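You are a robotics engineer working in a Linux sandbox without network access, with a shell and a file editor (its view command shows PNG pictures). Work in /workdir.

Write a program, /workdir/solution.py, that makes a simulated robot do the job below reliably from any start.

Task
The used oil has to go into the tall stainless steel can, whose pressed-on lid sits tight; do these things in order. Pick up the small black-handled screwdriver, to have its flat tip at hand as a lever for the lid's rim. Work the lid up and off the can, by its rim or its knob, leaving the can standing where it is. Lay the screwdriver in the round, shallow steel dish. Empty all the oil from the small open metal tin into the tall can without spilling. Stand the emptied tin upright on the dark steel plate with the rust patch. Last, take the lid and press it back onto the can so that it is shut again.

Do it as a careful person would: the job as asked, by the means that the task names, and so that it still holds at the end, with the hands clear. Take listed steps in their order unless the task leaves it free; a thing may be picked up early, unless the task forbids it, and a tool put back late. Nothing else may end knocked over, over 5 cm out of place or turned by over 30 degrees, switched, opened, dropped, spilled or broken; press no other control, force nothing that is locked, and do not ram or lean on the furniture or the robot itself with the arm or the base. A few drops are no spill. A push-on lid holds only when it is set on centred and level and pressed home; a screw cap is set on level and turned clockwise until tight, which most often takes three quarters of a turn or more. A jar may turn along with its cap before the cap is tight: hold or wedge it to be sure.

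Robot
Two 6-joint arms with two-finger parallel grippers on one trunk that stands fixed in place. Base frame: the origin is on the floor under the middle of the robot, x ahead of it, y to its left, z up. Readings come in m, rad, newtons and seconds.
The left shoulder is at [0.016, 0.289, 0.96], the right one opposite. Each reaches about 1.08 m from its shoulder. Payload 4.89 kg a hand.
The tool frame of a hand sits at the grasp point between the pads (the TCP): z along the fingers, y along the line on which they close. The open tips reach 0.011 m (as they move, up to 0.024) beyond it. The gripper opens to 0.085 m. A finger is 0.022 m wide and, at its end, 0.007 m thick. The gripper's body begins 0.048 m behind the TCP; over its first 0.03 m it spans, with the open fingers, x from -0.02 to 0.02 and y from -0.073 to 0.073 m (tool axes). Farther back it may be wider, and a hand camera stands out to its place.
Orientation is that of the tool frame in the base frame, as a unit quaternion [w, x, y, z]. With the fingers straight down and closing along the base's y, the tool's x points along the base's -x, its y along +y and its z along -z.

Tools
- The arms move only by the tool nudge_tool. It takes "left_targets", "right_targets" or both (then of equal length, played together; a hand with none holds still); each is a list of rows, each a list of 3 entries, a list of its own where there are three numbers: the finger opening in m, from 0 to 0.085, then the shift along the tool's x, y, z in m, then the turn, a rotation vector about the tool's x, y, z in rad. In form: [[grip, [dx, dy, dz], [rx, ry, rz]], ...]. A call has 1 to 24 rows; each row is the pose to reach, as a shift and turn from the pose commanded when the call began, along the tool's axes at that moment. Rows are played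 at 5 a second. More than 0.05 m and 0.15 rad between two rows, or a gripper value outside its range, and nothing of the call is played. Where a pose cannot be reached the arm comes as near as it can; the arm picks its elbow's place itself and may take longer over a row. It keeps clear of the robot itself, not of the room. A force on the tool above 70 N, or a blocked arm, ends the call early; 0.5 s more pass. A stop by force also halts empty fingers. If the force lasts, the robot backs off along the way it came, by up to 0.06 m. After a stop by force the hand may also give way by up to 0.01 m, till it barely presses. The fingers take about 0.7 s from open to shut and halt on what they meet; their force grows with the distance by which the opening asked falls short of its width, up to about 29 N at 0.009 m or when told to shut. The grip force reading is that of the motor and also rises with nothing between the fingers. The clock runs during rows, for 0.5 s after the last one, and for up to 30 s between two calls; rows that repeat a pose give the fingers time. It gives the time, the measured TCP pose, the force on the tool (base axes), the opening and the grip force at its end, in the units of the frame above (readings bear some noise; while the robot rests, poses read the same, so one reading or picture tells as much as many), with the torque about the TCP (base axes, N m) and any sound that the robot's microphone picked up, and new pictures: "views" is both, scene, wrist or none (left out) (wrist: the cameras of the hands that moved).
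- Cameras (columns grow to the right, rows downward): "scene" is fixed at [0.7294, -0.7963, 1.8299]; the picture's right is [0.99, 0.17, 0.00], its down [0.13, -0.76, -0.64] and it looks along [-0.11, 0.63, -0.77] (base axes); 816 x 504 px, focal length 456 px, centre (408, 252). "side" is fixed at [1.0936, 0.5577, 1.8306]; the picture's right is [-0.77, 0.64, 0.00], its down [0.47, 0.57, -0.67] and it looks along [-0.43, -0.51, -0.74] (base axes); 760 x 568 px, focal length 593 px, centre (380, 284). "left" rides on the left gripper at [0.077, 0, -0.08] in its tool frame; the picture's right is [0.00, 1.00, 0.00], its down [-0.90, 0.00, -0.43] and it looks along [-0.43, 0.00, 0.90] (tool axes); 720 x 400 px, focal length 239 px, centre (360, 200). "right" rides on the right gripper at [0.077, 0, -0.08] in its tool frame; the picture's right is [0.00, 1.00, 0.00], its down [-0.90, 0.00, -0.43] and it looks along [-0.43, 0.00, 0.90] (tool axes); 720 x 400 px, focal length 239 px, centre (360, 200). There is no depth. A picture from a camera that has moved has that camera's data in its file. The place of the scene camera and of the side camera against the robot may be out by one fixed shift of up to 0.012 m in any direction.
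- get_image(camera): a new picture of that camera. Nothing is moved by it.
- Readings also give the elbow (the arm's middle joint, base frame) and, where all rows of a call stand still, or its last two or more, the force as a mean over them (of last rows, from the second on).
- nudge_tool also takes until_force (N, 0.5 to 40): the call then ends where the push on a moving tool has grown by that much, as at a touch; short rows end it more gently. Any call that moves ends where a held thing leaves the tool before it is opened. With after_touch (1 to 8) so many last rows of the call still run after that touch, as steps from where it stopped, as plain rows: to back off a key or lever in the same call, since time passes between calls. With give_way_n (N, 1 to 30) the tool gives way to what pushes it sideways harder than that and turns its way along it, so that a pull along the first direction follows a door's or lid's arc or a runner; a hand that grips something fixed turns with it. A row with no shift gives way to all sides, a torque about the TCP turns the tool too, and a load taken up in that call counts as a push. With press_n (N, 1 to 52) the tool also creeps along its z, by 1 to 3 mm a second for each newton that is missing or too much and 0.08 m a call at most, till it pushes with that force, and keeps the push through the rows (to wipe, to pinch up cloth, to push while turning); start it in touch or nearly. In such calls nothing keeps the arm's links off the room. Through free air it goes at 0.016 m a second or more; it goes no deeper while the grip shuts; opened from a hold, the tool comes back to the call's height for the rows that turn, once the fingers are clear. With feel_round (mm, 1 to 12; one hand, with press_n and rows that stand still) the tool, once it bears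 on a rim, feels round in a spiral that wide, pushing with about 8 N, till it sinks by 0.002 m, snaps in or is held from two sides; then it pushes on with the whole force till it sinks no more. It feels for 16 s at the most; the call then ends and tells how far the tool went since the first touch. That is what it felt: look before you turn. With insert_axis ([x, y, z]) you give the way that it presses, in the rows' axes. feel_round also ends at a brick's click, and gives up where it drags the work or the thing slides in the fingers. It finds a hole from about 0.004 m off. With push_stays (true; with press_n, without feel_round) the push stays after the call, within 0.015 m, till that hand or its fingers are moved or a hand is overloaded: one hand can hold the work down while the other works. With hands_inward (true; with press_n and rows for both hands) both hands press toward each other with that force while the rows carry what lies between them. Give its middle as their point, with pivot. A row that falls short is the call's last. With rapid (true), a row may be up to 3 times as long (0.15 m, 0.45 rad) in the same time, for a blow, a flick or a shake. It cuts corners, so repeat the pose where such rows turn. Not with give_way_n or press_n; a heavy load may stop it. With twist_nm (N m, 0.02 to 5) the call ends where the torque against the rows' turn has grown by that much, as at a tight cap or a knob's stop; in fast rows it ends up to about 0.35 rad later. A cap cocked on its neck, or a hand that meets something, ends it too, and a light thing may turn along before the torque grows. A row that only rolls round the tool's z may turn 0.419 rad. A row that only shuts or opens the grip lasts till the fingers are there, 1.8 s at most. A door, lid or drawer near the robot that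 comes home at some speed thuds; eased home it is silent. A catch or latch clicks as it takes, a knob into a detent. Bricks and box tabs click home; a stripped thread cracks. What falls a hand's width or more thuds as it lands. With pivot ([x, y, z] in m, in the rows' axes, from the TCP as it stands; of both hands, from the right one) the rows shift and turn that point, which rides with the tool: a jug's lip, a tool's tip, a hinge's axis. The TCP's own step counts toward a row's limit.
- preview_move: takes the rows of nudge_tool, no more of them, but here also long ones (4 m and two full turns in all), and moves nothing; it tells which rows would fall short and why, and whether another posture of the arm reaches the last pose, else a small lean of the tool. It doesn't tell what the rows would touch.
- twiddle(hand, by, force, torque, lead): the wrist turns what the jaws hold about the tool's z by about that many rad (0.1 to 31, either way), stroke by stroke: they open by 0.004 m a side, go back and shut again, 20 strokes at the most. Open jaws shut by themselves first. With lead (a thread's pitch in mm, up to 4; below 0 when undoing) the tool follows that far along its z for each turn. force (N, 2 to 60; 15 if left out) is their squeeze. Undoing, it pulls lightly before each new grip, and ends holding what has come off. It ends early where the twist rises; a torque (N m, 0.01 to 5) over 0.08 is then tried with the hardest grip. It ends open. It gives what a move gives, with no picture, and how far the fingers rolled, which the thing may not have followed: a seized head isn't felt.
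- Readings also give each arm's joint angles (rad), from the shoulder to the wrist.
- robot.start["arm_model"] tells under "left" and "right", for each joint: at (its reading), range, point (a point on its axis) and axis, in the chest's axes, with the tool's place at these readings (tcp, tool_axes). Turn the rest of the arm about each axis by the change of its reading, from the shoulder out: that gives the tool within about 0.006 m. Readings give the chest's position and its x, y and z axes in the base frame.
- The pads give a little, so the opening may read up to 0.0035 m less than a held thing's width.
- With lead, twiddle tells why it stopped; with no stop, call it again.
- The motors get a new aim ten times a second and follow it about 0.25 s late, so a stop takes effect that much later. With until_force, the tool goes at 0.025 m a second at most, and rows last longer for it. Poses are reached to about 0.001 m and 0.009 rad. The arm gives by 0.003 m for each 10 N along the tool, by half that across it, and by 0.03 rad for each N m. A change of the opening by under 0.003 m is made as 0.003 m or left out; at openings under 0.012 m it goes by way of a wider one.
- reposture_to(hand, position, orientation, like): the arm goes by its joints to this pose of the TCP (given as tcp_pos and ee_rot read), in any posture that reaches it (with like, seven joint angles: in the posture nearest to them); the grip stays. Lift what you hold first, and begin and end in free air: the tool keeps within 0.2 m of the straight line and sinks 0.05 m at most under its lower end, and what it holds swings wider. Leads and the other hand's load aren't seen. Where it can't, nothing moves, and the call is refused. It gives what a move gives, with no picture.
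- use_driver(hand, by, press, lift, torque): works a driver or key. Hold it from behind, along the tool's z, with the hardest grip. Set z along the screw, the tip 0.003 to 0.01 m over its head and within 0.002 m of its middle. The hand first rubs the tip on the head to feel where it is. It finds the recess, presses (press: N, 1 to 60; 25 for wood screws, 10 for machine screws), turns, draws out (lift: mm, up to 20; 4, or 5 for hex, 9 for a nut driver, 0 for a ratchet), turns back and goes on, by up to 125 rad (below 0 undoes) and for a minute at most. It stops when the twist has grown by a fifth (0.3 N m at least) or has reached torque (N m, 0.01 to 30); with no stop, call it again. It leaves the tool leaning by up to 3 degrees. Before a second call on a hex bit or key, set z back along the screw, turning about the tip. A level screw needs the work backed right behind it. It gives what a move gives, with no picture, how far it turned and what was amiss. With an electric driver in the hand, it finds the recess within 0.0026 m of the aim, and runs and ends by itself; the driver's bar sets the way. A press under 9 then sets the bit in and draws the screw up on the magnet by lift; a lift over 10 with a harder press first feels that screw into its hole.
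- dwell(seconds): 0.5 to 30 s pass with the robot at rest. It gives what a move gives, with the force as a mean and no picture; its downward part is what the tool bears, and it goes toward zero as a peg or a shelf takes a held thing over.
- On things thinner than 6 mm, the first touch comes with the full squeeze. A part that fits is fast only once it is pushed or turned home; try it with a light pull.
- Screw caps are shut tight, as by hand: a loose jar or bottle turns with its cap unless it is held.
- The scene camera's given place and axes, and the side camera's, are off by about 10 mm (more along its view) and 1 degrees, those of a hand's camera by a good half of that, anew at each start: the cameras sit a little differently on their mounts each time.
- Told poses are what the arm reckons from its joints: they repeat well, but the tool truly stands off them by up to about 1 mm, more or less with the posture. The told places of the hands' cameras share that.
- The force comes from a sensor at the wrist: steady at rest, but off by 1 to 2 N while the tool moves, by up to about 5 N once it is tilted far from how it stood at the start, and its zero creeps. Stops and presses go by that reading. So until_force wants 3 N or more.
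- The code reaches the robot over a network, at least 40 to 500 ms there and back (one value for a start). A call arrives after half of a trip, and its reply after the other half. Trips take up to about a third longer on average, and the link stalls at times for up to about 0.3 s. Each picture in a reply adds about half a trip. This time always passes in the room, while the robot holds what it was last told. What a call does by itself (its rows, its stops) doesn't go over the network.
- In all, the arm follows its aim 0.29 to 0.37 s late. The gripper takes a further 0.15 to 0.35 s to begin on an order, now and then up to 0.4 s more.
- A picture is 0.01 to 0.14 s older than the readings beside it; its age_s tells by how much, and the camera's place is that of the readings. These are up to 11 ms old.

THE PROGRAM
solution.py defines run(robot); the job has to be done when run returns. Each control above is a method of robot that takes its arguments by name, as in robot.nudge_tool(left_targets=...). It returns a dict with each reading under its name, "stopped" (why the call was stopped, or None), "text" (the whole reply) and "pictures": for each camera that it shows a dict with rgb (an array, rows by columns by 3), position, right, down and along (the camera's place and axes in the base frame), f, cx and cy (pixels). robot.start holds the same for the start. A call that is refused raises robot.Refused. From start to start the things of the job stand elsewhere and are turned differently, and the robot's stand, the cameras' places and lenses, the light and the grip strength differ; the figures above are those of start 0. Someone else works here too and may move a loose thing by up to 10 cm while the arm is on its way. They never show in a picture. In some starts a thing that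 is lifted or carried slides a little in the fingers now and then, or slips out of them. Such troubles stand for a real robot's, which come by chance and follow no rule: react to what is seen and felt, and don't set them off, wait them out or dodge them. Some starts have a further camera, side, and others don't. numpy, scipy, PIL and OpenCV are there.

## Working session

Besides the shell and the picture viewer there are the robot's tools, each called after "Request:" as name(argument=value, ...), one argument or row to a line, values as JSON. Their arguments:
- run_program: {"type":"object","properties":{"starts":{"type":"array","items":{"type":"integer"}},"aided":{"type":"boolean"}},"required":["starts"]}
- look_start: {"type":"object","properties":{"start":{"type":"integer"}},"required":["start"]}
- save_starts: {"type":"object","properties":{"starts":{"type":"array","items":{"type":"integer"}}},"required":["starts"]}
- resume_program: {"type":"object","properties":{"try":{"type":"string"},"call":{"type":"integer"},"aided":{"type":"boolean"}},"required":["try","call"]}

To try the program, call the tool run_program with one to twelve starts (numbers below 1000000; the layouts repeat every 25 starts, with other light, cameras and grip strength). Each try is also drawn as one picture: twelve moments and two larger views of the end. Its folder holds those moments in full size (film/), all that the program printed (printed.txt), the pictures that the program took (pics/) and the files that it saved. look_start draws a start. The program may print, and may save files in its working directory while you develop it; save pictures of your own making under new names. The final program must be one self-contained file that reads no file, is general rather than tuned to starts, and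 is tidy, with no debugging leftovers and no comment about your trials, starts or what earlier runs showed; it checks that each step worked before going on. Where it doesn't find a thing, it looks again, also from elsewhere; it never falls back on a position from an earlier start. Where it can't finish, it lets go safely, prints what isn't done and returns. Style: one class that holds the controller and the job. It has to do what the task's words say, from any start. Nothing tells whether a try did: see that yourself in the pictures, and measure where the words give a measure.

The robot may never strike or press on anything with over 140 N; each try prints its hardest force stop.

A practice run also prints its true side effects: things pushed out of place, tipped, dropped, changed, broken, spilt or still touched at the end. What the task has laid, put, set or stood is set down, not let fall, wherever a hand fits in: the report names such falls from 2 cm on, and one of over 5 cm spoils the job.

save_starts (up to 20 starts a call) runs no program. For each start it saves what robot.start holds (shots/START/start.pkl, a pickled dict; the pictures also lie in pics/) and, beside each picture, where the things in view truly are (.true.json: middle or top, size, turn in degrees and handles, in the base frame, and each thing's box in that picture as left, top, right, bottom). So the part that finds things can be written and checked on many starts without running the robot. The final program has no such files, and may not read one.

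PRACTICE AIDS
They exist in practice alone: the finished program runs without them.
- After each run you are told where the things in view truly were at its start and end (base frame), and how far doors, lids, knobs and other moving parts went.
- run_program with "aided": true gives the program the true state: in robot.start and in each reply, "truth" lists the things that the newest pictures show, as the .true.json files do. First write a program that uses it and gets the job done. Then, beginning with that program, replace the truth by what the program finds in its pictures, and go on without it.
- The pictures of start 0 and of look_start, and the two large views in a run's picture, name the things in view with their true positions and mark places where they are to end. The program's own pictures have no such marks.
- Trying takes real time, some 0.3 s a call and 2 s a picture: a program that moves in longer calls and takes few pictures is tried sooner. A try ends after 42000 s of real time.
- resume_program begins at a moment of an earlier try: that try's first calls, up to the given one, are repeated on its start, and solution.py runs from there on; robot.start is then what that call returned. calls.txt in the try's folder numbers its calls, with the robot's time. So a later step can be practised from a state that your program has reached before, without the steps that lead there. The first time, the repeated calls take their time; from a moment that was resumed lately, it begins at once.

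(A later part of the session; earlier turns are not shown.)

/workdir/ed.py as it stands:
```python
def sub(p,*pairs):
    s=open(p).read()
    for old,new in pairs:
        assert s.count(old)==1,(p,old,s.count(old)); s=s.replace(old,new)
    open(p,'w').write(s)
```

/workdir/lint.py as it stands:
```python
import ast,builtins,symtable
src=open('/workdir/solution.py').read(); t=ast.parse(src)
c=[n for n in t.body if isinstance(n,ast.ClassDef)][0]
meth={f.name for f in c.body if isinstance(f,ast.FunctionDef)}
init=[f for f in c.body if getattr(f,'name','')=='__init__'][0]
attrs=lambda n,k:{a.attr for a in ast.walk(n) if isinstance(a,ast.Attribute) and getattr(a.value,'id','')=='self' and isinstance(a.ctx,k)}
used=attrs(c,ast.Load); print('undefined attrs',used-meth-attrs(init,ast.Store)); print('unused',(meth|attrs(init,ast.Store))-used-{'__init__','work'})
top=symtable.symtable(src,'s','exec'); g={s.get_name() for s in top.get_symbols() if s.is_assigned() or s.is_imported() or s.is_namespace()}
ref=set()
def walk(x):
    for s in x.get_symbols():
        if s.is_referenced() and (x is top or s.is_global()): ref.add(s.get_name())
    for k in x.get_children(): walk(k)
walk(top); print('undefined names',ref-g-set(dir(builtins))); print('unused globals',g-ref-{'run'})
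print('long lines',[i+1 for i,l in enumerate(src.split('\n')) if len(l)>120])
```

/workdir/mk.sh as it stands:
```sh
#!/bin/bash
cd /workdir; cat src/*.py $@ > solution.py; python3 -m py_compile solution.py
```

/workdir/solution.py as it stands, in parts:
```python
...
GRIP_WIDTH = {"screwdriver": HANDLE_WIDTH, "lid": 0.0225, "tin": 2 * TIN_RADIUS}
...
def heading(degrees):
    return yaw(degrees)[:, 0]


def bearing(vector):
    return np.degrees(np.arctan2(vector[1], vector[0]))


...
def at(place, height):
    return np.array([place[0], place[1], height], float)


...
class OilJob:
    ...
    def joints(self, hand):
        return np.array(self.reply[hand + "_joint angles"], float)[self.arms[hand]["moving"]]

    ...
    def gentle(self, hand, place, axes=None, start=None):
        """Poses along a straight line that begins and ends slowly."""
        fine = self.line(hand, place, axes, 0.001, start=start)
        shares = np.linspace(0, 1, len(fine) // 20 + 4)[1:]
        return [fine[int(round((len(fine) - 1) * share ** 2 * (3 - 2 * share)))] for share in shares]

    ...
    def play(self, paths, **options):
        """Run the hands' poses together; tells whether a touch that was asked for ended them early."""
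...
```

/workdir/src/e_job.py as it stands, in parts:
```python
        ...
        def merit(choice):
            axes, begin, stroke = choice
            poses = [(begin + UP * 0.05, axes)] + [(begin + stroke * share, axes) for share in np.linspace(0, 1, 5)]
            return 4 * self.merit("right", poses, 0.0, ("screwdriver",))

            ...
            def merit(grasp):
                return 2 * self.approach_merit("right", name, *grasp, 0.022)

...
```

```bash
cd /workdir && cat src/e_job.py
```

```text
    # ------------------------------------------------------------------ taking and putting down

    def leaning(self, hand, lean, roll=0, swings=(0, 20, -20, 40, -40, 60, -60, 90, -90)):
        """A function that gives the hand's axes for work at a place, pointing away from the arm's foot or nearly."""
        return lambda place: [aim(self.outward(hand, place) + swing, lean, roll) for swing in swings]

    def tin_ways(self, lean, senses):
        """The same with the camera on top, where the wrist has to keep to one side of its stop."""
        return self.leaning("left", lean, 180, [sense * swing for swing in (20, 30, 45, 60, 80) for sense in senses])

    def hold_at(self, name, foot, axes):
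        """The TCP's place with a thing in the hand whose foot is at the given place."""
        if name == "lid":
            return foot + UP * (KNOB_HEIGHT - 0.001) - axes[:, 2] * 0.012
        if name == "tin":
            return foot + UP * TIN_GRASP
        return foot + UP * (HANDLE_WIDTH / 2 + np.abs(axes[2, :2]) @ (0.009, 0.012)) - axes[:, 2] * 0.0185

    def approach_merit(self, hand, name, foot, axes, opening, above=0.08):
        place = self.hold_at(name, foot, axes)
        but = (name, "can") if foot[2] == LID_SEAT else (name,)
        return self.merit(hand, [(place + UP * above, axes), (place, axes)], opening, but)

    def take(self, hand, name, foot, axes, opening, above):
        """Come down on a thing and shut the fingers on it; gives the upward force on the empty hand."""
        place = self.hold_at(name, foot, axes)
        self.opening[hand] = opening
        path = self.line(hand, place + UP * above, axes)
        if len(path) > 8 or self.merit(hand, path, opening, (name,), self.joints(hand)) <= 0.2:
            path = self.route(hand, place + UP * above, axes)
        self.play({hand: path})
        if name != "screwdriver":
            self.check(name, self.look(hand))
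        if self.move(hand, place, step=0.01, until_force=7) and self.pose(hand)[0][2] > place[2] + 0.003:
            self.shift(hand, UP * 0.02, step=0.01)
            raise RuntimeError(f"the fingers met something on the way to the {name}")
        empty = self.lift_force(hand)
        self.grip(hand, 0.0)
        if abs(self.gap(hand) - GRIP_WIDTH[name]) > 0.004:
            self.grip(hand, opening)
            raise RuntimeError(f"the fingers missed the {name}")
        self.held[hand], self.grasp_axes[hand], self.sag[hand] = name, axes, 0.0
        return empty

    def let_go(self, hand, foot):
        name, self.held[hand] = self.held[hand], None
        self.places[name] = foot
        self.grip(hand, min(WIDE_OPEN, GRIP_WIDTH[name] + (0.017 if name == "screwdriver" else 0.03)))
        self.shift(hand, UP * 0.055, step=0.015)

    def set_down(self, hand, foot, axes):
        """Lower the held thing till it bears and let it go.

        An early touch means that it has slid in the fingers. It may also mean that something is in the way, so
        with the tin on the open bench it counts only when it comes a second time.
        """
        name = self.held[hand]
        place = self.hold_at(name, foot, axes)
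        self.go(hand, place + UP * 0.05, axes)
        self.move(hand, place + UP * (0.016 + self.sag[hand]), step=0.01, until_force=7)
        heights = [np.inf]
        for _ in range(3):
            touched = self.move(hand, place - UP * 0.012, step=0.003, until_force=4)
            heights.append(self.pose(hand)[0][2] - place[2])
            if heights[-1] < 0.003 or heights[-2] - heights[-1] < 0.002:
                break
            self.shift(hand, UP * 0.002)
        leeway = self.sag[hand] if name == "tin" and foot[2] == BENCH else MOST_SAG
        if touched and -0.006 < heights[-1] < leeway + 0.012:
            return self.let_go(hand, foot)
        self.sag[hand] = np.clip(heights[-1], 0, MOST_SAG)
        self.move(hand, place + UP * 0.05, step=0.01)
        raise RuntimeError(f"the {name} did not come to rest where it should")

    def put_aside(self, hand):
        """Set what a hand holds on a free spot, with the wrist away from the vice at the bench's right end."""
        name = self.held[hand]
        ways = {"lid": self.leaning(hand, 45, swings=(0, 25, -25)), "tin": self.tin_ways(50, [self.sense]),
                "screwdriver": lambda _: [yaw(by) @ self.grasp_axes[hand]
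                                          for by in sorted(range(-180, 180, 30), key=abs)]}[name]
        spots = [self.places[name]] * (name == "tin") + self.free_spots(name, hand)
        foot, axes = self.best([(foot, axes) for foot in spots for axes in ways(foot)
                                if foot[1] - 0.28 * max(axes[1, 2], 0) > self.corner[1] - FREE_LENGTH],
                               lambda choice: self.approach_merit(hand, name, *choice, GRIP_WIDTH[name] + 0.02, 0.22),
                               f"put the {name} down")
        try:
            self.set_down(hand, foot, axes)
        finally:
            self.mark_bench(foot, 0.004, not self.held[hand])

    # ------------------------------------------------------------------ the job

    def driver_ways(self, pitches, leans):
        """The hand's axes for a grasp across the screwdriver, tilted along and around its shaft."""
        shaft = self.turns["screwdriver"]
        return [turn(heading(shaft) * np.radians(lean)) @ aim(shaft + flip, pitch)
                for lean in leans for pitch in pitches for flip in (0, 180)]

    def nudge_driver(self, choices, what):
        """Push the screwdriver with the shut fingers; a choice is their axes, where they begin and their stroke."""
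        def merit(choice):
            axes, begin, stroke = choice
            poses = [(begin + UP * 0.05, axes)] + [(begin + stroke * share, axes) for share in np.linspace(0, 1, 5)]
            return 4 * self.merit("right", poses, 0.0, ("screwdriver",))

        axes, begin, stroke = self.best(choices, merit, what)
        self.opening["right"] = 0.0
        self.go("right", begin + UP * 0.05, axes)
        if not self.move("right", begin, step=0.01, until_force=7):
            self.shift("right", stroke, step=0.005, until_force=7)
        self.shift("right", UP * 0.06)
        self.opening["right"] = 0.06
        self.places["screwdriver"] = self.grounded("screwdriver", self.places["screwdriver"] + stroke * 0.8)

    def topple_driver(self, foot):
        """Tip the standing screwdriver over, toward the dish's middle or a free spot."""
        goals = self.free_spots("screwdriver", "right") if apart(foot, self.places["dish"]) > DISH_RADIUS else []
        goal = min(goals or [self.places["dish"]], key=lambda spot: abs(apart(spot, foot) - 0.08))
        stroke = heading(bearing(goal - foot)) * 0.06
        self.places["screwdriver"] = foot
        self.nudge_driver([(axes, foot + UP * 0.082 - stroke / 2, stroke) for lean in (0, 25)
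                           for axes in self.leaning("right", lean)(foot)], "tip the screwdriver over")

    def shove_driver(self):
        """Push the screwdriver lengthwise away from the can, beside which the open fingers have no room."""
        handle, shaft, choices = self.places["screwdriver"], heading(self.turns["screwdriver"]), []
        away = np.cross(UP, shaft) * np.sign(np.cross(shaft, handle - self.places["can"])[2])
        goal = handle + shaft * 0.08
        behind_can = (goal - self.places["can"]) @ heading(45) > 0
        free = not behind_can and goal[0] > self.corner[0] + 0.05 and all(
            apart(goal, self.places[other]) > SIZES[other][0] + 0.012 for other in ("can", "tin", "dish"))
        for lean, aside, roll in itertools.product((15, 25, 35), (0, 0.004, 0.008), (0, 180)) if free else ():
            axes = aim(bearing(-away), lean, roll)
            tips = (handle - shaft * (HANDLE_LENGTH / 2 + 0.018) + away * aside
                    + UP * (0.002 + 0.011 * np.sin(np.radians(lean))))
            choices.append((axes, tips - axes[:, 2] * 0.024, shaft * 0.09))
        self.nudge_driver(choices, "get at the screwdriver")

    def take_driver(self):
        """Take the screwdriver from above.

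        From a tight place it is first brought to a free one: taken aslant or by its handle's end, or else pushed.
        """
        name = "screwdriver"
        for _ in range(3):
            if self.held["right"]:
                return
            self.opening["right"] = 0.06
            handle = self.find(name, "right",
                               lambda place: self.driver_ways([0], [0]) + self.leaning("right", 15)(place))
            shaft = heading(self.turns[name])
            feet = handle + shaft * 0.0085, handle - shaft * 0.012

            def merit(grasp):
                return 2 * self.approach_merit("right", name, *grasp, 0.022)

            grasps = [(feet[0], axes) for axes in self.driver_ways([0], (0, 5, -5, 10, -10))]
            tight = max(map(merit, grasps)) < 0.2
            if tight:
                ways = self.driver_ways((0, 20, -20, 35, -35, -50, -62), (0, 10, -10, 16, -16))
                grasps = list(itertools.product(feet, ways))
                if handle[2] == BENCH and max(map(merit, grasps)) < 0.1:
                    self.shove_driver()
                    continue
            foot, axes = self.best(grasps, merit, "take the screwdriver")
            self.take("right", name, foot, axes, 0.022, 0.05)
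            tip = handle + shaft * (DRIVER_LENGTH - HANDLE_LENGTH / 2) + UP * HANDLE_WIDTH / 2
            self.driver_tip = axes.T @ (tip - self.aimed["right"][0])
            self.driver_used = tight
            self.shift("right", UP * 0.05, step=0.015)
            if tight:
                self.put_aside("right")
        if not self.held["right"]:
            raise RuntimeError("there is no room to take the screwdriver well")

    def lever_pose(self, tip, azimuth, rise):
        """The right hand's pose with the blade at a point, aimed along an azimuth and rising by some degrees."""
        axes = turn(heading(azimuth + 90) * np.radians(rise)) @ aim(azimuth - 90, 65, 90 * np.sign(self.driver_tip[0]))
        return tip - axes @ self.driver_tip, axes

    def blade(self):
        place, axes = self.pose("right")
        return place + axes @ self.driver_tip

    def pry_lid(self):
        """Steady the can in the left hand's open fingers and lever the rim up from the other side."""
        def fork(azimuth, back=0.0):
            return at(self.places["can"] + heading(azimuth) * (0.051 + back), LID_SEAT - 0.01), aim(azimuth - 180, 62)

        def lever(azimuth, radius, height, rise=-5):
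            return self.lever_pose(at(self.places["can"] - heading(azimuth) * radius, height), azimuth, rise)

        def merit(azimuth):
            poses = [lever(azimuth, 0.15, TRAVEL), lever(azimuth, 0.06, LID_SEAT), lever(azimuth, 0.06, LID_SEAT, 17)]
            return min(self.merit("right", poses, HANDLE_WIDTH, ("can", "lid")),
                       self.merit("left", [fork(azimuth, 0.04), fork(azimuth)], WIDE_OPEN, ("can", "lid")))

        if "lid" in self.lost:
            self.survey()
        azimuth = self.best(np.roll((120, 110, 130, 100, 140, 90), -self.failures), merit, "lever the lid")
        toward = heading(azimuth)
        self.opening["left"] = WIDE_OPEN
        self.go("right", *lever(azimuth, 0.15, TRAVEL - 0.02))
        self.find("lid", "left", lambda place: [aim(azimuth - 180, 25)] + self.leaning("left", 25)(place))
        self.go("left", *fork(azimuth, 0.04))
        self.move("right", *lever(azimuth, 0.05, LID_SEAT + LID_HEIGHT + 0.025))
        self.driver_used = True
        if not self.shift("right", -UP * 0.04, step=0.004, until_force=4):
            raise RuntimeError("the blade did not find the lid")
        rim = self.blade()[2] - LID_HEIGHT - 0.0025
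        self.play({"right": [lever(azimuth, radius, rim + height) for radius, height in
                             ((0.05, 0.037), (0.08, 0.037), (0.08, -0.0055), (0.067, -0.0055))],
                   "left": self.line("left", *fork(azimuth, 0.008), rows=3)})
        for firmness in (1, 2):
            self.lever_once(azimuth, rim, firmness + min(self.failures / 2, 1))
            if not self.lid_fast:
                break
        self.play({"right": self.line("right", self.aimed["right"][0] - toward * 0.05, rows=2),
                   "left": self.line("left", self.aimed["left"][0] + toward * 0.04, rows=2)})

    def lever_once(self, azimuth, rim, firmness):
        """Pinch the can between fingers and blade, lever till the lid pops, and raise its rim off the catch."""
        toward, low = heading(azimuth), self.aimed["left"][0][2]
        if not self.play({hand: self.line(hand, self.aimed[hand][0] + toward * 0.022 * sign, step=0.003)
                          for hand, sign in (("right", 1), ("left", -1))}, until_force=4):
            raise RuntimeError("the hands did not find the can's wall")
        tip, squeeze = at(self.blade(), rim + 0.0015 * firmness), toward * (0.0065 + 0.0015 * firmness)
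        self.move("right", *self.lever_pose(tip, azimuth, -5), rows=3)
        self.play({"right": self.line("right", self.aimed["right"][0] + squeeze, rows=4),
                   "left": self.line("left", at(self.aimed["left"][0] - squeeze, low - 0.005), rows=4)})
        for rise in (3, 11):
            self.move("right", *self.lever_pose(tip + squeeze, azimuth, rise), rows=4)
            if not self.lid_fast:
                self.move("right", *self.lever_pose(tip + squeeze, azimuth, rise / 2 + 11), rows=4)
                break
        lift = 0.0 if self.lid_fast else 0.005
        self.play({"right": self.line("right", at(self.pose("right")[0], self.aimed["right"][0][2] + lift), rows=10),
                   "left": self.line("left", at(self.pose("left")[0] + toward * 0.001, low), rows=10)})
        self.shift("right", UP * lift, rows=3)
        self.move("right", *self.lever_pose(at(self.blade(), rim - 0.006), azimuth, -5), rows=8)
        self.play({hand: self.line(hand, self.aimed[hand][0] + toward * 0.007 * sign)
                   for hand, sign in (("right", -1), ("left", 1))})

    def take_lid(self):
        """Take the lid by its knob and lift it clear; where the weight tells that the can follows, it is set back."""
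        self.opening["left"] = WIDE_OPEN
        foot = self.find("lid", "left", self.leaning("left", 25))
        axes = self.best(self.leaning("left", 45)(foot),
                         lambda axes: self.approach_merit("left", "lid", foot, axes, 0.05), "take the lid")
        empty = self.take("left", "lid", foot, axes, 0.05, 0.035)
        place = self.aimed["left"][0]
        for height, heaviest in ((0.007, 4.8), (0.028, 3.8)) if foot[2] == LID_SEAT else ():
            self.move("left", place + UP * height, step=0.005, rows=3)
            if empty - self.lift_force("left") > heaviest:
                self.move("left", place, step=0.004, rows=4)
                return False
        self.lid_fast = False
        self.play({"left": self.gentle("left", place + UP * 0.047)})
        return True

    def open_can(self):
        """Lever the lid loose and lift it off; where no pop is heard for long, the knob is tried all the same."""
        if not self.held["left"]:
            if self.lid_fast or self.lid_jammed:
                if self.held["right"] and self.driver_used:
                    self.put_aside("right")
                self.take_driver()
                self.pry_lid()
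                self.lid_jammed = False
            if self.lid_fast and self.failures < 3:
                raise RuntimeError("the lid is still fast")
            self.rest("right")
            if not self.take_lid():
                self.lid_jammed = True
                self.let_go("left", self.places["lid"])
                raise RuntimeError("the can comes along with the lid")
        self.put_aside("left")
        self.rest("left")

    def lay_driver(self):
        name = "screwdriver"
        try:
            self.take_driver()
        except RuntimeError:
            if self.held["right"] or self.places[name][2] != BENCH + DISH_FLOOR or self.failures < 3:
                raise
            print("The screwdriver has fallen into the dish out of the fingers' reach; it may not lie flat there.")
            return self.rest("right")
        floor = self.find("dish", "right", self.leaning("right", 15)) + UP * DISH_FLOOR
        axes = self.best(self.leaning("right", 0)(floor),
                         lambda axes: self.approach_merit("right", name, floor, axes, 0.03), "reach into the dish")
        foot = floor - axes[:, 0] * np.sign(self.driver_tip[0]) * 0.008
        self.set_down("right", foot, axes)
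        self.grip("right", 0.06)
        self.confirm(name, "dish", "right", self.leaning("right", 15), 0.05)
        self.rest("right")

    def pour_path(self, level, sense, slant):
        """Poses that roll the tin over from a level grasp, keeping its lip above the middle of the can."""
        azimuth, tin_axis = bearing(level[:, 2]), level.T @ UP
        path = []
        for lean, roll in zip(np.r_[np.linspace(50, slant, 5), [slant] * 60, np.linspace(slant + 3, 72, 12)],
                              np.r_[[0] * 5, 3:181:3, [180] * 12]):
            axes = aim(azimuth, lean, 180 - sense * roll)
            mouth = axes @ tin_axis
            downhill = mouth * mouth[2] - UP + heading(azimuth) * 1e-6
            lip = mouth * (TIN_HEIGHT - TIN_GRASP) + downhill / np.linalg.norm(downhill) * TIN_RADIUS
            height = CAN_TOP + 0.022 + (TIN_HEIGHT + MOST_SAG - 0.008) * max(mouth[2], 0)
            path.append((at(self.places["can"], height) - lip, axes))
        return path

    def plan_pour(self, sense):
        """The best path for rolling the tin over in this sense, and its merit."""
        paths = [self.pour_path(level, sense, slant) for slant in (35, 42, 49)
                 for level in self.tin_ways(50, [sense])(self.places["can"])]
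        merits = [self.merit("left", path[::8] + path[-1:], 2 * TIN_RADIUS, ("tin",)) for path in paths]
        return paths[int(np.argmax(merits))], max(merits)

    def take_tin(self):
        if self.held["left"]:
            return
        self.opening["left"] = WIDE_OPEN
        pours = {sense: self.plan_pour(sense)[1] for sense in (-1, 1)}
        senses = [sense for sense in sorted(pours, key=pours.get, reverse=True) if pours[sense] > 0]
        foot = self.find("tin", "left", self.tin_ways(20, senses))
        self.sense, axes = self.best(
            [(sense, axes) for sense in senses for axes in self.tin_ways(50, [sense])(foot)],
            lambda choice: self.approach_merit("left", "tin", foot, choice[1], WIDE_OPEN), "take the tin")
        self.take("left", "tin", foot, axes, WIDE_OPEN, 0.055)

    def pour_oil(self):
        if not self.held["left"]:
            self.find("plate", "left", self.leaning("left", 25))
        for taken_anew in (False, True):
            self.take_tin()
            self.find("can", "left", self.tin_ways(50, [self.sense]))
            if taken_anew or self.in_mouth(self.look("left"))[1] < 0.55:
                break
            self.sag["left"] = MOST_SAG
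            self.put_aside("left")
        path, merit = self.plan_pour(self.sense)
        if merit <= 0:
            raise RuntimeError("there is no safe way to pour")
        self.go("left", *path[0])
        self.check("can", self.look("left"))
        self.play({"left": path[1:25]})
        for seconds in (4, 10, 20):
            self.play({"left": path[25:]})
            self.note(self.robot.dwell(seconds=seconds))
            self.play({"left": path[:23:-2]})
            oil = self.in_mouth(self.look("left"))[0]
            if oil < 0.03:
                break
        self.play({"left": path[22::-2]})
        if oil >= 0.03:
            raise RuntimeError("there is still oil in the tin")
        onward = heading(bearing(self.places["plate"] - self.places["can"]))
        self.play({"left": self.gentle("left", at(self.places["can"] + onward * 0.12, path[0][0][2]))})

    def stand_tin(self):
        self.take_tin()
        ways = self.tin_ways(50, [self.sense])
        top = (self.find("plate", "left", ways) if self.failures else self.places["plate"]) + UP * PLATE_HEIGHT
        self.set_down("left", top, self.best(
            ways(top), lambda axes: self.approach_merit("left", "tin", top, axes, WIDE_OPEN), "reach the plate"))
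        view = self.confirm("tin", "plate", "left", self.tin_ways(20, [self.sense]), 0.025)
        foot = self.locate("tin", [view], top, 0.025)[0]
        if self.match("tin's floor", [view], foot, 0.002, 0.0005, [0])[0][2] < SHAPES["tin's floor"][2]:
            raise RuntimeError("the tin does not stand upright")

    def hook_rim(self, resting, axes, push):
        """Centre a lid that rests on the can's rim: dip its near side, slide that against the wall and level it."""
        ahead = heading(bearing(axes[:, 2]))
        arm = resting - at(self.places["can"] - ahead * CAN_RADIUS, CAN_TOP)
        dip = turn(np.cross(ahead, UP) * np.radians(9))
        self.move("left", resting + UP * 0.008, rows=2)
        self.move("left", resting + dip @ arm - arm - ahead * 0.008 + UP * 0.005, dip @ axes, rows=3)
        touched = self.shift("left", -UP * 0.012, step=0.003, until_force=4)
        self.shift("left", ahead * (0.008 + push) + UP * 0.001 * touched, step=0.003, until_force=4)
        self.shift("left", arm - dip @ arm, axes=axes, rows=4, until_force=4)

    def feel_for_seat(self):
        """Lower the lid, which may hang low in the fingers, till it sinks past the can's rim; tells whether it did."""
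        seat, highest = at(self.places["can"], LID_SEAT), 0.0
        axes = self.best(self.leaning("left", 45)(seat),
                         lambda axes: self.approach_merit("left", "lid", seat, axes, 0.05), "put the lid on")
        place = self.hold_at("lid", seat, axes)
        self.go("left", place + UP * 0.045, axes)
        for push in (0.0, 0.005, 0.007, 0.009):
            if push:
                self.hook_rim(place + UP * highest, axes, push)
            self.move("left", at(self.aimed["left"][0], place[2] - 0.004), axes, step=0.003, until_force=4)
            height = self.pose("left")[0][2] - place[2]
            highest = max(highest, height)
            if height < max(0.017, highest - 0.01):
                return True
        return False

    def press_lid(self):
        """Push the held lid down till it is heard to snap home."""
        resting = self.lift_force("left")
        for _ in range(12):
            if self.lid_fast or self.reply["left_ft_force"][2] - resting > 46:
                break
            self.shift("left", -UP * 0.003, rows=2)
        self.move("left", self.pose("left")[0] + UP * 0.001, rows=3)

    def shut_can(self):
        if self.held["left"]:
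            self.put_aside("left")
        if self.places["lid"][2] != LID_SEAT:
            self.find("can", "left", self.leaning("left", 25))
        if not self.take_lid() or self.feel_for_seat():
            self.press_lid()
        if not self.lid_fast:
            self.move("left", at(self.aimed["left"][0], LID_SEAT + KNOB_HEIGHT + 0.052), step=0.008)
            raise RuntimeError("the lid did not go home")
        self.let_go("left", at(self.places["can"], LID_SEAT))

    def clear_hands(self, for_good):
        """Take the hands back; with for_good, after setting down what they hold."""
        for hand in HANDS:
            try:
                if self.held[hand] and for_good:
                    self.put_aside(hand)
                if self.held[hand] not in ("tin", "lid"):
                    self.rest(hand)
            except (RuntimeError, self.robot.Refused) as trouble:
                print(f"The {hand} hand is not clear: {trouble}.")

    def work(self):
        steps = [(self.take_driver, "picking up the screwdriver"), (self.open_can, "taking the lid off"),
                 (self.lay_driver, "laying the screwdriver in the dish"), (self.pour_oil, "pouring the oil"),
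                 (self.stand_tin, "standing the tin on the plate"), (self.shut_can, "shutting the can")]
        while steps and self.failures < 8:
            try:
                steps[0][0]()
                steps, self.failures = steps[1:], 0
            except (RuntimeError, self.robot.Refused) as trouble:
                print(f"Trouble with {steps[0][1]}: {trouble}.")
                self.failures += 1
                self.clear_hands(False)
        self.clear_hands(True)
        print("Not done: " + ", ".join(what for _, what in steps) + "." if steps else "The job is done.")


def run(robot):
    OilJob(robot).work()
```

```bash
cd /workdir && cp -r src src_bak_092 && python3 - <<'E'
from ed import sub
sub('src/e_job.py',
('''        onward = heading(bearing(self.places["plate"] - self.places["can"]))
        self.play({"left": self.gentle("left", at(self.places["can"] + onward * 0.12, path[0][0][2]))})
''','''        onward = heading(bearing(self.places["plate"] - self.places["can"]))
        path = self.gentle("left", at(self.places["can"] + onward * 0.12, path[0][0][2]))
        if self.merit("left", path, GRIP_WIDTH["tin"], angles=self.joints("left")) > 0:
            self.play({"left": path})
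'''))
E
./mk.sh && python3 lint.py; cp solution.py final_093.py; cat rnd.py | head -60; timeout 500 python3 rnd.py 4 5; timeout 200 python3 rnd.py 44 45
```

```text
undefined attrs set()
unused set()
undefined names set()
unused globals set()
long lines []
from chain import *
M=maps()
def layout(k):
    g=np.random.default_rng(k); m=int(g.integers(24)); bare,corner=M[m]; x0=corner[0]
    R={'can':(0.09,0.26,-0.16,0.26),'screwdriver':(0.03,0.22,-0.4,0.0),'dish':(0.07,0.23,-0.58,-0.2),'tin':(0.04,0.23,-0.02,0.4),'plate':(0.05,0.24,0.26,0.6)}
    while 1:
        T={n:(np.array([x0+g.uniform(a,b),g.uniform(c,d),BENCH]),g.uniform(-180,180)) for n,(a,b,c,d) in R.items()}
        if all(apart(T[a][0],T[b][0])>SIZES[a][0]+SIZES[b][0]+(0.04 if 'tin' in(a,b) else 0.005) for a,b in itertools.combinations(T,2)) and T['can'][0][0]<0.9: break
    T['lid']=(at(T['can'][0],LID_SEAT),0)
    return T,bare,corner
if __name__=='__main__':
  for k in range(int(sys.argv[1]),int(sys.argv[2])):
    T,bare,corner=layout(k)
    go(T,bare,corner,'%3d '%k+' '.join('%s(%.2f %.2f)'%(n[0],*T[n][0][:2]) for n in T if n!='lid'))
  4 c(0.65 0.25) s(0.74 -0.28) d(0.64 -0.57) t(0.73 0.03) p(0.65 0.56) rows 910 near 0.169 look_at clr 0.009 take left 2s | 
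 44 c(0.65 0.17) s(0.74 -0.13) d(0.73 -0.37) t(0.64 0.01) p(0.68 0.42) rows 824 near 0.129 look_at clr 0.009 take left 1s | 
```

Request:
run_program(
  starts=[155,156,157,158,159,160,161,162,163,164,165,166],
  aided=false,
)

```text
start 155: the program ran to its end; ended at 456 s after 197 calls; force stops 0; side effects: none; picture: runs/093_start155/film.png
truly, at the start (base frame, m): small screwdriver middle [0.578, -0.289, 0.886], turned -85.0 degrees; stainless rag can middle [0.649, -0.092, 0.971], turned 47.0 degrees; steel parts dish middle [0.686, -0.28, 0.901], turned 81.0 degrees; open oil tin middle [0.674, 0.133, 0.901], turned 49.0 degrees; rusty steel plate middle [0.624, 0.413, 0.885], turned 42.0 degrees; rag can lid middle [0.649, -0.092, 1.064], turned 47.0 degrees
truly, at the end (base frame, m): small screwdriver middle [0.686, -0.281, 0.9], turned 13.0 degrees; stainless rag can middle [0.649, -0.094, 0.971], turned 45.0 degrees; steel parts dish middle [0.686, -0.28, 0.901], turned 80.0 degrees; open oil tin middle [0.618, 0.412, 0.911], turned 73.0 degrees; rusty steel plate middle [0.624, 0.413, 0.885], turned 42.0 degrees; rag can lid middle [0.649, -0.094, 1.064], turned 71.0 degrees; aluminium workpiece middle [0.53, -0.815, 1.023], turned -90.0 degrees
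truly, parts that move: vice jaw slides from -36 (shut) to 70 (open) mm: -0.4 at the start, -0.4 to -0.4 on the way, -0.4 at the end; vice tommy bar slides from 0 (shut) to 132 (open) mm: -0 at the start, -0 to -0 on the way, -0 at the end
Trouble with picking up the screwdriver: the fingers missed the screwdriver.
The job is done.

start 156: the program ran to its end; ended at 322 s after 162 calls; force stops 0; side effects: none; picture: runs/093_start156/film.png
truly, at the start (base frame, m): small screwdriver middle [0.642, -0.138, 0.886], turned 151.0 degrees; stainless rag can middle [0.733, 0.11, 0.971], turned -11.0 degrees; steel parts dish middle [0.765, -0.448, 0.901], turned 25.0 degrees; open oil tin middle [0.694, 0.376, 0.901], turned 27.0 degrees; rusty steel plate middle [0.657, 0.56, 0.885], turned 87.0 degrees; rag can lid middle [0.733, 0.11, 1.064], turned -11.0 degrees
truly, at the end (base frame, m): small screwdriver middle [0.767, -0.447, 0.9], turned -3.0 degrees; stainless rag can middle [0.737, 0.107, 0.971], turned -9.0 degrees; steel parts dish middle [0.765, -0.448, 0.901], turned 25.0 degrees; open oil tin middle [0.657, 0.559, 0.911], turned 44.0 degrees; rusty steel plate middle [0.657, 0.56, 0.885], turned 87.0 degrees; rag can lid middle [0.737, 0.107, 1.064], turned -6.0 degrees; aluminium workpiece middle [0.58, -0.715, 1.023], turned -90.0 degrees; vice jaw middle [0.568, -0.713, 0.955], slid to -0.0004 (shut -0.036, open 0.07); vice handle middle [0.474, -0.712, 0.933], turned to -39.4 degrees (shut 0.0, open 360.0); vice tommy bar middle [0.471, -0.67, 0.882], slid to -0.0 (shut 0.0, open 0.132)
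truly, parts that move: vice jaw slides from -36 (shut) to 70 (open) mm: -0.4 at the start, -0.4 to -0.4 on the way, -0.4 at the end; vice handle turns from 0 (shut) to 360 (open) degrees: -39.4 at the start, -39.4 to -39.4 on the way, -39.4 at the end; vice tommy bar slides from 0 (shut) to 132 (open) mm: -0 at the start, -0 to -0 on the way, -0 at the end; lamp lower arm turns from -10 (shut) to 14 (open) degrees: -0 at the start, -0 to -0 on the way, -0 at the end
The job is done.

start 157: the program ran to its end; ended at 308 s after 157 calls; force stops 0; side effects: none; picture: runs/093_start157/film.png
truly, at the start (base frame, m): small screwdriver middle [0.68, -0.138, 0.886], turned 20.0 degrees; stainless rag can middle [0.743, -0.019, 0.971], turned -138.0 degrees; steel parts dish middle [0.702, -0.391, 0.901], turned 45.0 degrees; open oil tin middle [0.758, 0.187, 0.901], turned -89.0 degrees; rusty steel plate middle [0.711, 0.383, 0.885], turned 172.0 degrees; rag can lid middle [0.743, -0.019, 1.064], turned -138.0 degrees
truly, at the end (base frame, m): small screwdriver middle [0.696, -0.391, 0.9], turned 3.0 degrees; stainless rag can middle [0.745, -0.019, 0.971], turned -137.0 degrees; steel parts dish middle [0.702, -0.391, 0.901], turned 45.0 degrees; open oil tin middle [0.704, 0.385, 0.911], turned -74.0 degrees; rusty steel plate middle [0.711, 0.383, 0.885], turned 172.0 degrees; rag can lid middle [0.745, -0.019, 1.064], turned -138.0 degrees; aluminium workpiece middle [0.58, -0.765, 1.023], turned -90.0 degrees; vice jaw middle [0.568, -0.763, 0.955], slid to -0.0004 (shut -0.036, open 0.07); vice handle middle [0.474, -0.762, 0.933], turned to -39.4 degrees (shut 0.0, open 360.0)
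truly, parts that move: vice jaw slides from -36 (shut) to 70 (open) mm: -0.4 at the start, -0.4 to -0.4 on the way, -0.4 at the end; vice tommy bar slides from 0 (shut) to 132 (open) mm: -0 at the start, -0 to -0 on the way, -0 at the end; vice handle turns from 0 (shut) to 360 (open) degrees: -39.4 at the start, -39.4 to -39.4 on the way, -39.4 at the end
The job is done.

start 158: the program ran to its end; ended at 341 s after 172 calls; force stops 0; side effects: none; picture: runs/093_start158/film.png
truly, at the start (base frame, m): small screwdriver middle [0.658, -0.043, 0.886], turned 125.0 degrees; stainless rag can middle [0.794, 0.124, 0.971], turned 20.0 degrees; steel parts dish middle [0.651, -0.238, 0.901], turned 152.0 degrees; open oil tin middle [0.605, 0.04, 0.901], turned -1.0 degrees; rusty steel plate middle [0.7, 0.447, 0.885], turned 46.0 degrees; rag can lid middle [0.794, 0.124, 1.064], turned 20.0 degrees
truly, at the end (base frame, m): small screwdriver middle [0.653, -0.241, 0.901], turned -163.0 degrees; stainless rag can middle [0.798, 0.123, 0.971], turned 23.0 degrees; steel parts dish middle [0.651, -0.238, 0.901], turned 153.0 degrees; open oil tin middle [0.701, 0.446, 0.911], turned 34.0 degrees; rusty steel plate middle [0.7, 0.447, 0.885], turned 46.0 degrees; rag can lid middle [0.798, 0.123, 1.064], turned 49.0 degrees; aluminium workpiece middle [0.53, -0.715, 1.023], turned -90.0 degrees; vice jaw middle [0.518, -0.712, 0.955], slid to -0.0004 (shut -0.036, open 0.07); vice handle middle [0.424, -0.712, 0.933], turned to -39.4 degrees (shut 0.0, open 360.0); vice tommy bar middle [0.421, -0.67, 0.882], slid to -0.0 (shut 0.0, open 0.132)
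truly, parts that move: vice jaw slides from -36 (shut) to 70 (open) mm: -0.4 at the start, -0.4 to -0.4 on the way, -0.4 at the end; lamp lower arm turns from -10 (shut) to 14 (open) degrees: -0 at the start, -0 to -0 on the way, -0 at the end; vice handle turns from 0 (shut) to 360 (open) degrees: -39.4 at the start, -39.4 to -39.4 on the way, -39.4 at the end; vice tommy bar slides from 0 (shut) to 132 (open) mm: -0 at the start, -0 to -0 on the way, -0 at the end
Trouble with taking the lid off: the screwdriver slipped out of the right hand.
The job is done.

start 159: the program ran to its end; ended at 358 s after 171 calls; force stops 0; side effects: none; picture: runs/093_start159/film.png
truly, at the start (base frame, m): small screwdriver middle [0.742, -0.104, 0.886], turned -16.0 degrees; stainless rag can middle [0.799, 0.018, 0.971], turned 170.0 degrees; steel parts dish middle [0.779, -0.432, 0.901], turned -120.0 degrees; open oil tin middle [0.733, 0.192, 0.901], turned -17.0 degrees; rusty steel plate middle [0.754, 0.52, 0.885], turned -66.0 degrees; rag can lid middle [0.799, 0.018, 1.064], turned 170.0 degrees
truly, at the end (base frame, m): small screwdriver middle [0.779, -0.432, 0.9], turned 0.0 degrees; stainless rag can middle [0.8, 0.018, 0.971], turned 172.0 degrees; steel parts dish middle [0.779, -0.432, 0.901], turned -120.0 degrees; open oil tin middle [0.75, 0.519, 0.911], turned 10.0 degrees; rusty steel plate middle [0.754, 0.52, 0.885], turned -66.0 degrees; rag can lid middle [0.8, 0.018, 1.064], turned 170.0 degrees; aluminium workpiece middle [0.58, -0.765, 1.023], turned -90.0 degrees; vice jaw middle [0.568, -0.762, 0.955], slid to -0.0004 (shut -0.036, open 0.07); vice handle middle [0.474, -0.762, 0.933], turned to -39.4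 degrees (shut 0.0, open 360.0)
truly, parts that move: vice jaw slides from -36 (shut) to 70 (open) mm: -0.4 at the start, -0.4 to -0.4 on the way, -0.4 at the end; lamp lower arm turns from -10 (shut) to 14 (open) degrees: -0 at the start, -0 to -0 on the way, -0 at the end; vice handle turns from 0 (shut) to 360 (open) degrees: -39.4 at the start, -39.4 to -39.4 on the way, -39.4 at the end
Trouble with picking up the screwdriver: the fingers missed the screwdriver.
The job is done.

start 160: the program ran to its end; ended at 385 s after 183 calls; force stops 0; side effects: none; picture: runs/093_start160/film.png
truly, at the start (base frame, m): small screwdriver middle [0.74, -0.075, 0.886], turned 57.0 degrees; stainless rag can middle [0.796, 0.16, 0.971], turned 10.0 degrees; steel parts dish middle [0.73, -0.347, 0.901], turned 80.0 degrees; open oil tin middle [0.644, 0.247, 0.901], turned 32.0 degrees; rusty steel plate middle [0.815, 0.513, 0.885], turned -74.0 degrees; rag can lid middle [0.796, 0.16, 1.064], turned 10.0 degrees
truly, at the end (base frame, m): small screwdriver middle [0.73, -0.349, 0.901], turned 6.0 degrees; stainless rag can middle [0.796, 0.159, 0.971], turned 11.0 degrees; steel parts dish middle [0.73, -0.347, 0.901], turned 80.0 degrees; open oil tin middle [0.814, 0.514, 0.911], turned 64.0 degrees; rusty steel plate middle [0.815, 0.513, 0.885], turned -74.0 degrees; rag can lid middle [0.796, 0.159, 1.064], turned 12.0 degrees; aluminium workpiece middle [0.58, -0.715, 1.023], turned -90.0 degrees; vice jaw middle [0.568, -0.713, 0.955], slid to -0.0004 (shut -0.036, open 0.07); vice handle middle [0.474, -0.712, 0.933], turned to -39.4 degrees (shut 0.0, open 360.0); vice tommy bar middle [0.471, -0.67, 0.882], slid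 to -0.0 (shut 0.0, open 0.132)
truly, parts that move: vice jaw slides from -36 (shut) to 70 (open) mm: -0.4 at the start, -0.4 to -0.4 on the way, -0.4 at the end; vice handle turns from 0 (shut) to 360 (open) degrees: -39.4 at the start, -39.4 to -39.4 on the way, -39.4 at the end; vice tommy bar slides from 0 (shut) to 132 (open) mm: -0 at the start, -0 to -0 on the way, -0 at the end; lamp lower arm turns from -10 (shut) to 14 (open) degrees: -0 at the start, -0 to -0 on the way, -0 at the end
Trouble with picking up the screwdriver: the fingers missed the screwdriver.
Trouble with standing the tin on the plate: the tin slipped out of the left hand.
The job is done.

start 161: the program ran to its end; ended at 412 s after 171 calls; force stops 0; side effects: none; picture: runs/093_start161/film.png
truly, at the start (base frame, m): small screwdriver middle [0.701, -0.187, 0.886], turned -60.0 degrees; stainless rag can middle [0.736, -0.017, 0.971], turned 35.0 degrees; steel parts dish middle [0.744, -0.345, 0.901], turned 11.0 degrees; open oil tin middle [0.696, 0.154, 0.901], turned 155.0 degrees; rusty steel plate middle [0.749, 0.507, 0.885], turned -95.0 degrees; rag can lid middle [0.736, -0.017, 1.064], turned 35.0 degrees
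truly, at the end (base frame, m): small screwdriver middle [0.743, -0.354, 0.9], turned 6.0 degrees; stainless rag can middle [0.738, -0.019, 0.971], turned 36.0 degrees; steel parts dish middle [0.744, -0.345, 0.901], turned 11.0 degrees; open oil tin middle [0.749, 0.508, 0.911], turned -175.0 degrees; rusty steel plate middle [0.749, 0.507, 0.885], turned -95.0 degrees; rag can lid middle [0.738, -0.019, 1.064], turned 37.0 degrees; aluminium workpiece middle [0.58, -0.715, 1.023], turned -90.0 degrees; vice jaw middle [0.568, -0.713, 0.955], slid to -0.0004 (shut -0.036, open 0.07); vice handle middle [0.474, -0.712, 0.933], turned to -39.4 degrees (shut 0.0, open 360.0); vice tommy bar middle [0.471, -0.67, 0.882], slid to -0.0 (shut 0.0, open 0.132)
truly, parts that move: vice jaw slides from -36 (shut) to 70 (open) mm: -0.4 at the start, -0.4 to -0.4 on the way, -0.4 at the end; vice tommy bar slides from 0 (shut) to 132 (open) mm: -0 at the start, -0 to -0 on the way, -0 at the end; vice handle turns from 0 (shut) to 360 (open) degrees: -39.4 at the start, -39.4 to -39.4 on the way, -39.4 at the end; lamp lower arm turns from -10 (shut) to 14 (open) degrees: -0 at the start, -0 to -0 on the way, -0 at the end
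Trouble with picking up the screwdriver: the fingers missed the screwdriver.
The job is done.

start 162: the program ran to its end; ended at 340 s after 158 calls; force stops 0; side effects: none; picture: runs/093_start162/film.png
truly, at the start (base frame, m): small screwdriver middle [0.695, -0.218, 0.886], turned -162.0 degrees; stainless rag can middle [0.79, -0.003, 0.971], turned -72.0 degrees; steel parts dish middle [0.759, -0.519, 0.901], turned -48.0 degrees; open oil tin middle [0.709, 0.207, 0.901], turned -169.0 degrees; rusty steel plate middle [0.687, 0.549, 0.885], turned 20.0 degrees; rag can lid middle [0.79, -0.003, 1.064], turned -72.0 degrees
truly, at the end (base frame, m): small screwdriver middle [0.758, -0.518, 0.9], turned -8.0 degrees; stainless rag can middle [0.795, -0.003, 0.971], turned -70.0 degrees; steel parts dish middle [0.759, -0.519, 0.901], turned -48.0 degrees; open oil tin middle [0.687, 0.549, 0.911], turned -138.0 degrees; rusty steel plate middle [0.687, 0.549, 0.885], turned 20.0 degrees; rag can lid middle [0.795, -0.003, 1.064], turned -71.0 degrees; aluminium workpiece middle [0.58, -0.765, 1.023], turned -90.0 degrees; vice jaw middle [0.568, -0.763, 0.955], slid to -0.0004 (shut -0.036, open 0.07); vice handle middle [0.474, -0.762, 0.933], turned to -39.4 degrees (shut 0.0, open 360.0)
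truly, parts that move: vice jaw slides from -36 (shut) to 70 (open) mm: -0.4 at the start, -0.4 to -0.4 on the way, -0.4 at the end; vice tommy bar slides from 0 (shut) to 132 (open) mm: -0 at the start, -0 to -0 on the way, -0 at the end; vice handle turns from 0 (shut) to 360 (open) degrees: -39.4 at the start, -39.4 to -39.4 on the way, -39.4 at the end
The job is done.

start 163: the program ran to its end; ended at 346 s after 158 calls; force stops 0; side effects: none; picture: runs/093_start163/film.png
truly, at the start (base frame, m): small screwdriver middle [0.698, -0.159, 0.886], turned -95.0 degrees; stainless rag can middle [0.774, -0.01, 0.971], turned -78.0 degrees; steel parts dish middle [0.693, -0.343, 0.901], turned -156.0 degrees; open oil tin middle [0.647, 0.195, 0.901], turned 64.0 degrees; rusty steel plate middle [0.703, 0.503, 0.885], turned 49.0 degrees; rag can lid middle [0.774, -0.01, 1.064], turned -78.0 degrees
truly, at the end (base frame, m): small screwdriver middle [0.693, -0.342, 0.9], turned -173.0 degrees; stainless rag can middle [0.775, -0.009, 0.971], turned -76.0 degrees; steel parts dish middle [0.693, -0.343, 0.901], turned -156.0 degrees; open oil tin middle [0.702, 0.503, 0.911], turned 91.0 degrees; rusty steel plate middle [0.703, 0.503, 0.885], turned 49.0 degrees; rag can lid middle [0.775, -0.009, 1.064], turned -76.0 degrees; aluminium workpiece middle [0.58, -0.715, 1.023], turned -90.0 degrees; vice jaw middle [0.568, -0.712, 0.955], slid to -0.0004 (shut -0.036, open 0.07); vice handle middle [0.474, -0.712, 0.933], turned to -39.4 degrees (shut 0.0, open 360.0); vice tommy bar middle [0.471, -0.67, 0.882], slid to -0.0 (shut 0.0, open 0.132)
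truly, parts that move: vice jaw slides from -36 (shut) to 70 (open) mm: -0.4 at the start, -0.4 to -0.4 on the way, -0.4 at the end; vice handle turns from 0 (shut) to 360 (open) degrees: -39.4 at the start, -39.4 to -39.4 on the way, -39.4 at the end; vice tommy bar slides from 0 (shut) to 132 (open) mm: -0 at the start, -0 to -0 on the way, -0 at the end; lamp lower arm turns from -10 (shut) to 14 (open) degrees: -0 at the start, -0 to -0 on the way, -0 at the end
The job is done.

start 164: the program ran to its end; ended at 423 s after 189 calls; force stops 0; side effects: none; picture: runs/093_start164/film.png
truly, at the start (base frame, m): small screwdriver middle [0.719, -0.207, 0.886], turned 96.0 degrees; stainless rag can middle [0.884, 0.038, 0.971], turned 175.0 degrees; steel parts dish middle [0.757, -0.433, 0.901], turned 139.0 degrees; open oil tin middle [0.72, 0.074, 0.901], turned 96.0 degrees; rusty steel plate middle [0.811, 0.405, 0.885], turned -41.0 degrees; rag can lid middle [0.884, 0.038, 1.064], turned 175.0 degrees
truly, at the end (base frame, m): small screwdriver middle [0.758, -0.432, 0.9], turned -1.0 degrees; stainless rag can middle [0.884, 0.035, 0.971], turned 174.0 degrees; steel parts dish middle [0.757, -0.433, 0.901], turned 139.0 degrees; open oil tin middle [0.809, 0.404, 0.911], turned 68.0 degrees; rusty steel plate middle [0.811, 0.405, 0.885], turned -41.0 degrees; rag can lid middle [0.884, 0.035, 1.064], turned 173.0 degrees
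truly, parts that move: vice jaw slides from -36 (shut) to 70 (open) mm: -0.4 at the start, -0.4 to -0.4 on the way, -0.4 at the end
Trouble with standing the tin on the plate: the tin slipped out of the left hand.
Trouble with standing the tin on the plate: the tin slipped out of the left hand.
The job is done.

start 165: the program ran to its end; ended at 368 s after 157 calls; force stops 0; side effects: none; picture: runs/093_start165/film.png
truly, at the start (base frame, m): small screwdriver middle [0.741, -0.317, 0.886], turned -142.0 degrees; stainless rag can middle [0.779, -0.039, 0.971], turned 138.0 degrees; steel parts dish middle [0.725, -0.534, 0.901], turned 114.0 degrees; open oil tin middle [0.647, 0.178, 0.901], turned 96.0 degrees; rusty steel plate middle [0.768, 0.328, 0.885], turned 22.0 degrees; rag can lid middle [0.779, -0.039, 1.064], turned 138.0 degrees
truly, at the end (base frame, m): small screwdriver middle [0.722, -0.533, 0.9], turned -10.0 degrees; stainless rag can middle [0.78, -0.043, 0.971], turned 136.0 degrees; steel parts dish middle [0.725, -0.534, 0.901], turned 114.0 degrees; open oil tin middle [0.766, 0.327, 0.911], turned 110.0 degrees; rusty steel plate middle [0.768, 0.328, 0.885], turned 22.0 degrees; rag can lid middle [0.78, -0.043, 1.064], turned 135.0 degrees
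truly, parts that move: vice jaw slides from -36 (shut) to 70 (open) mm: -0.4 at the start, -0.4 to -0.4 on the way, -0.4 at the end; vice tommy bar slides from 0 (shut) to 132 (open) mm: -0 at the start, -0 to -0 on the way, -0 at the end; vice handle turns from 0 (shut) to 360 (open) degrees: -39.4 at the start, -39.4 to -39.4 on the way, -39.4 at the end
The job is done.

start 166: the program ran to its end; ended at 313 s after 153 calls; force stops 0; side effects: none; picture: runs/093_start166/film.png
truly, at the start (base frame, m): small screwdriver middle [0.684, -0.093, 0.886], turned 41.0 degrees; stainless rag can middle [0.72, 0.07, 0.971], turned 97.0 degrees; steel parts dish middle [0.728, -0.388, 0.901], turned -32.0 degrees; open oil tin middle [0.587, 0.318, 0.901], turned 152.0 degrees; rusty steel plate middle [0.609, 0.523, 0.885], turned 51.0 degrees; rag can lid middle [0.72, 0.07, 1.064], turned 97.0 degrees
truly, at the end (base frame, m): small screwdriver middle [0.728, -0.388, 0.9], turned 3.0 degrees; stainless rag can middle [0.72, 0.066, 0.971], turned 97.0 degrees; steel parts dish middle [0.728, -0.388, 0.901], turned -32.0 degrees; open oil tin middle [0.607, 0.522, 0.911], turned 172.0 degrees; rusty steel plate middle [0.609, 0.523, 0.885], turned 51.0 degrees; rag can lid middle [0.72, 0.066, 1.064], turned 96.0 degrees; aluminium workpiece middle [0.53, -0.765, 1.023], turned -90.0 degrees; vice jaw middle [0.518, -0.762, 0.955], slid to -0.0004 (shut -0.036, open 0.07)
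truly, parts that move: lamp lower arm turns from -10 (shut) to 14 (open) degrees: -0 at the start, -0 to -0 on the way, -0 at the end; vice jaw slides from -36 (shut) to 70 (open) mm: -0.4 at the start, -0.4 to -0.4 on the way, -0.4 at the end
The job is done.
```

```bash
cd /workdir && cmp solution.py final_093.py && echo "solution.py is the tested build"; python3 lint.py; ls runs/093_start164; for n in 155 158 159 160 161 164; do echo "== $n"; cat runs/093_start$n/printed.txt; done; grep -nE "open\(|truth|pickle|imwrite|np\.save|np\.load|\.true" solution.py; grep -n "#" solution.py; tail -5 runs/093_start164/calls.txt | cut -c1-300
```

```text
solution.py is the tested build
undefined attrs set()
unused set()
undefined names set()
unused globals set()
long lines []
calls.txt
film
film.png
pics
printed.txt
solution.py
== 155
Trouble with picking up the screwdriver: the fingers missed the screwdriver.
The job is done.
== 158
Trouble with taking the lid off: the screwdriver slipped out of the right hand.
The job is done.
== 159
Trouble with picking up the screwdriver: the fingers missed the screwdriver.
The job is done.
== 160
Trouble with picking up the screwdriver: the fingers missed the screwdriver.
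Trouble with standing the tin on the plate: the tin slipped out of the left hand.
The job is done.
== 161
Trouble with picking up the screwdriver: the fingers missed the screwdriver.
The job is done.
== 164
Trouble with standing the tin on the plate: the tin slipped out of the left hand.
Trouble with standing the tin on the plate: the tin slipped out of the left hand.
The job is done.
11:# Heights over the floor and sizes of the things, in metres.
26:# A hand's camera in the tool frame, and a line of sight from it that passes clear of the fingers.
29:# The left hand's poses for the survey (the right one keeps beside it): x, y, z, lean, roll.
33:# The hand as balls in the tool frame: x, y, z, radius; a finger's have their y from its pad, and no x.
113:# What each thing looks like: its outlines (height over its foot, weight, line), the turn after which it looks the
114:# same again, and the score from which it counts as seen.
126:# The fit of its outlines from which a half hidden thing counts as still in its place.
129:# The black of the handle and the plate's rust: a mixture of red, green and blue, its blur, the contrast that is
130:# enough, spots on the mark, spots around it, and how those are summed up.
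164:    # ------------------------------------------------------------------ readings
199:    # ------------------------------------------------------------------ kinematics and clearance
311:    # ------------------------------------------------------------------ motion
419:    # ------------------------------------------------------------------ pictures
513:    # ------------------------------------------------------------------ finding things
788:    # ------------------------------------------------------------------ taking and putting down
878:    # ------------------------------------------------------------------ the job
185 413.4 s nudge_tool
186 415.1 s nudge_tool
187 416.9 s nudge_tool
188 421.2 s nudge_tool
189 422.8 s nudge_tool
```

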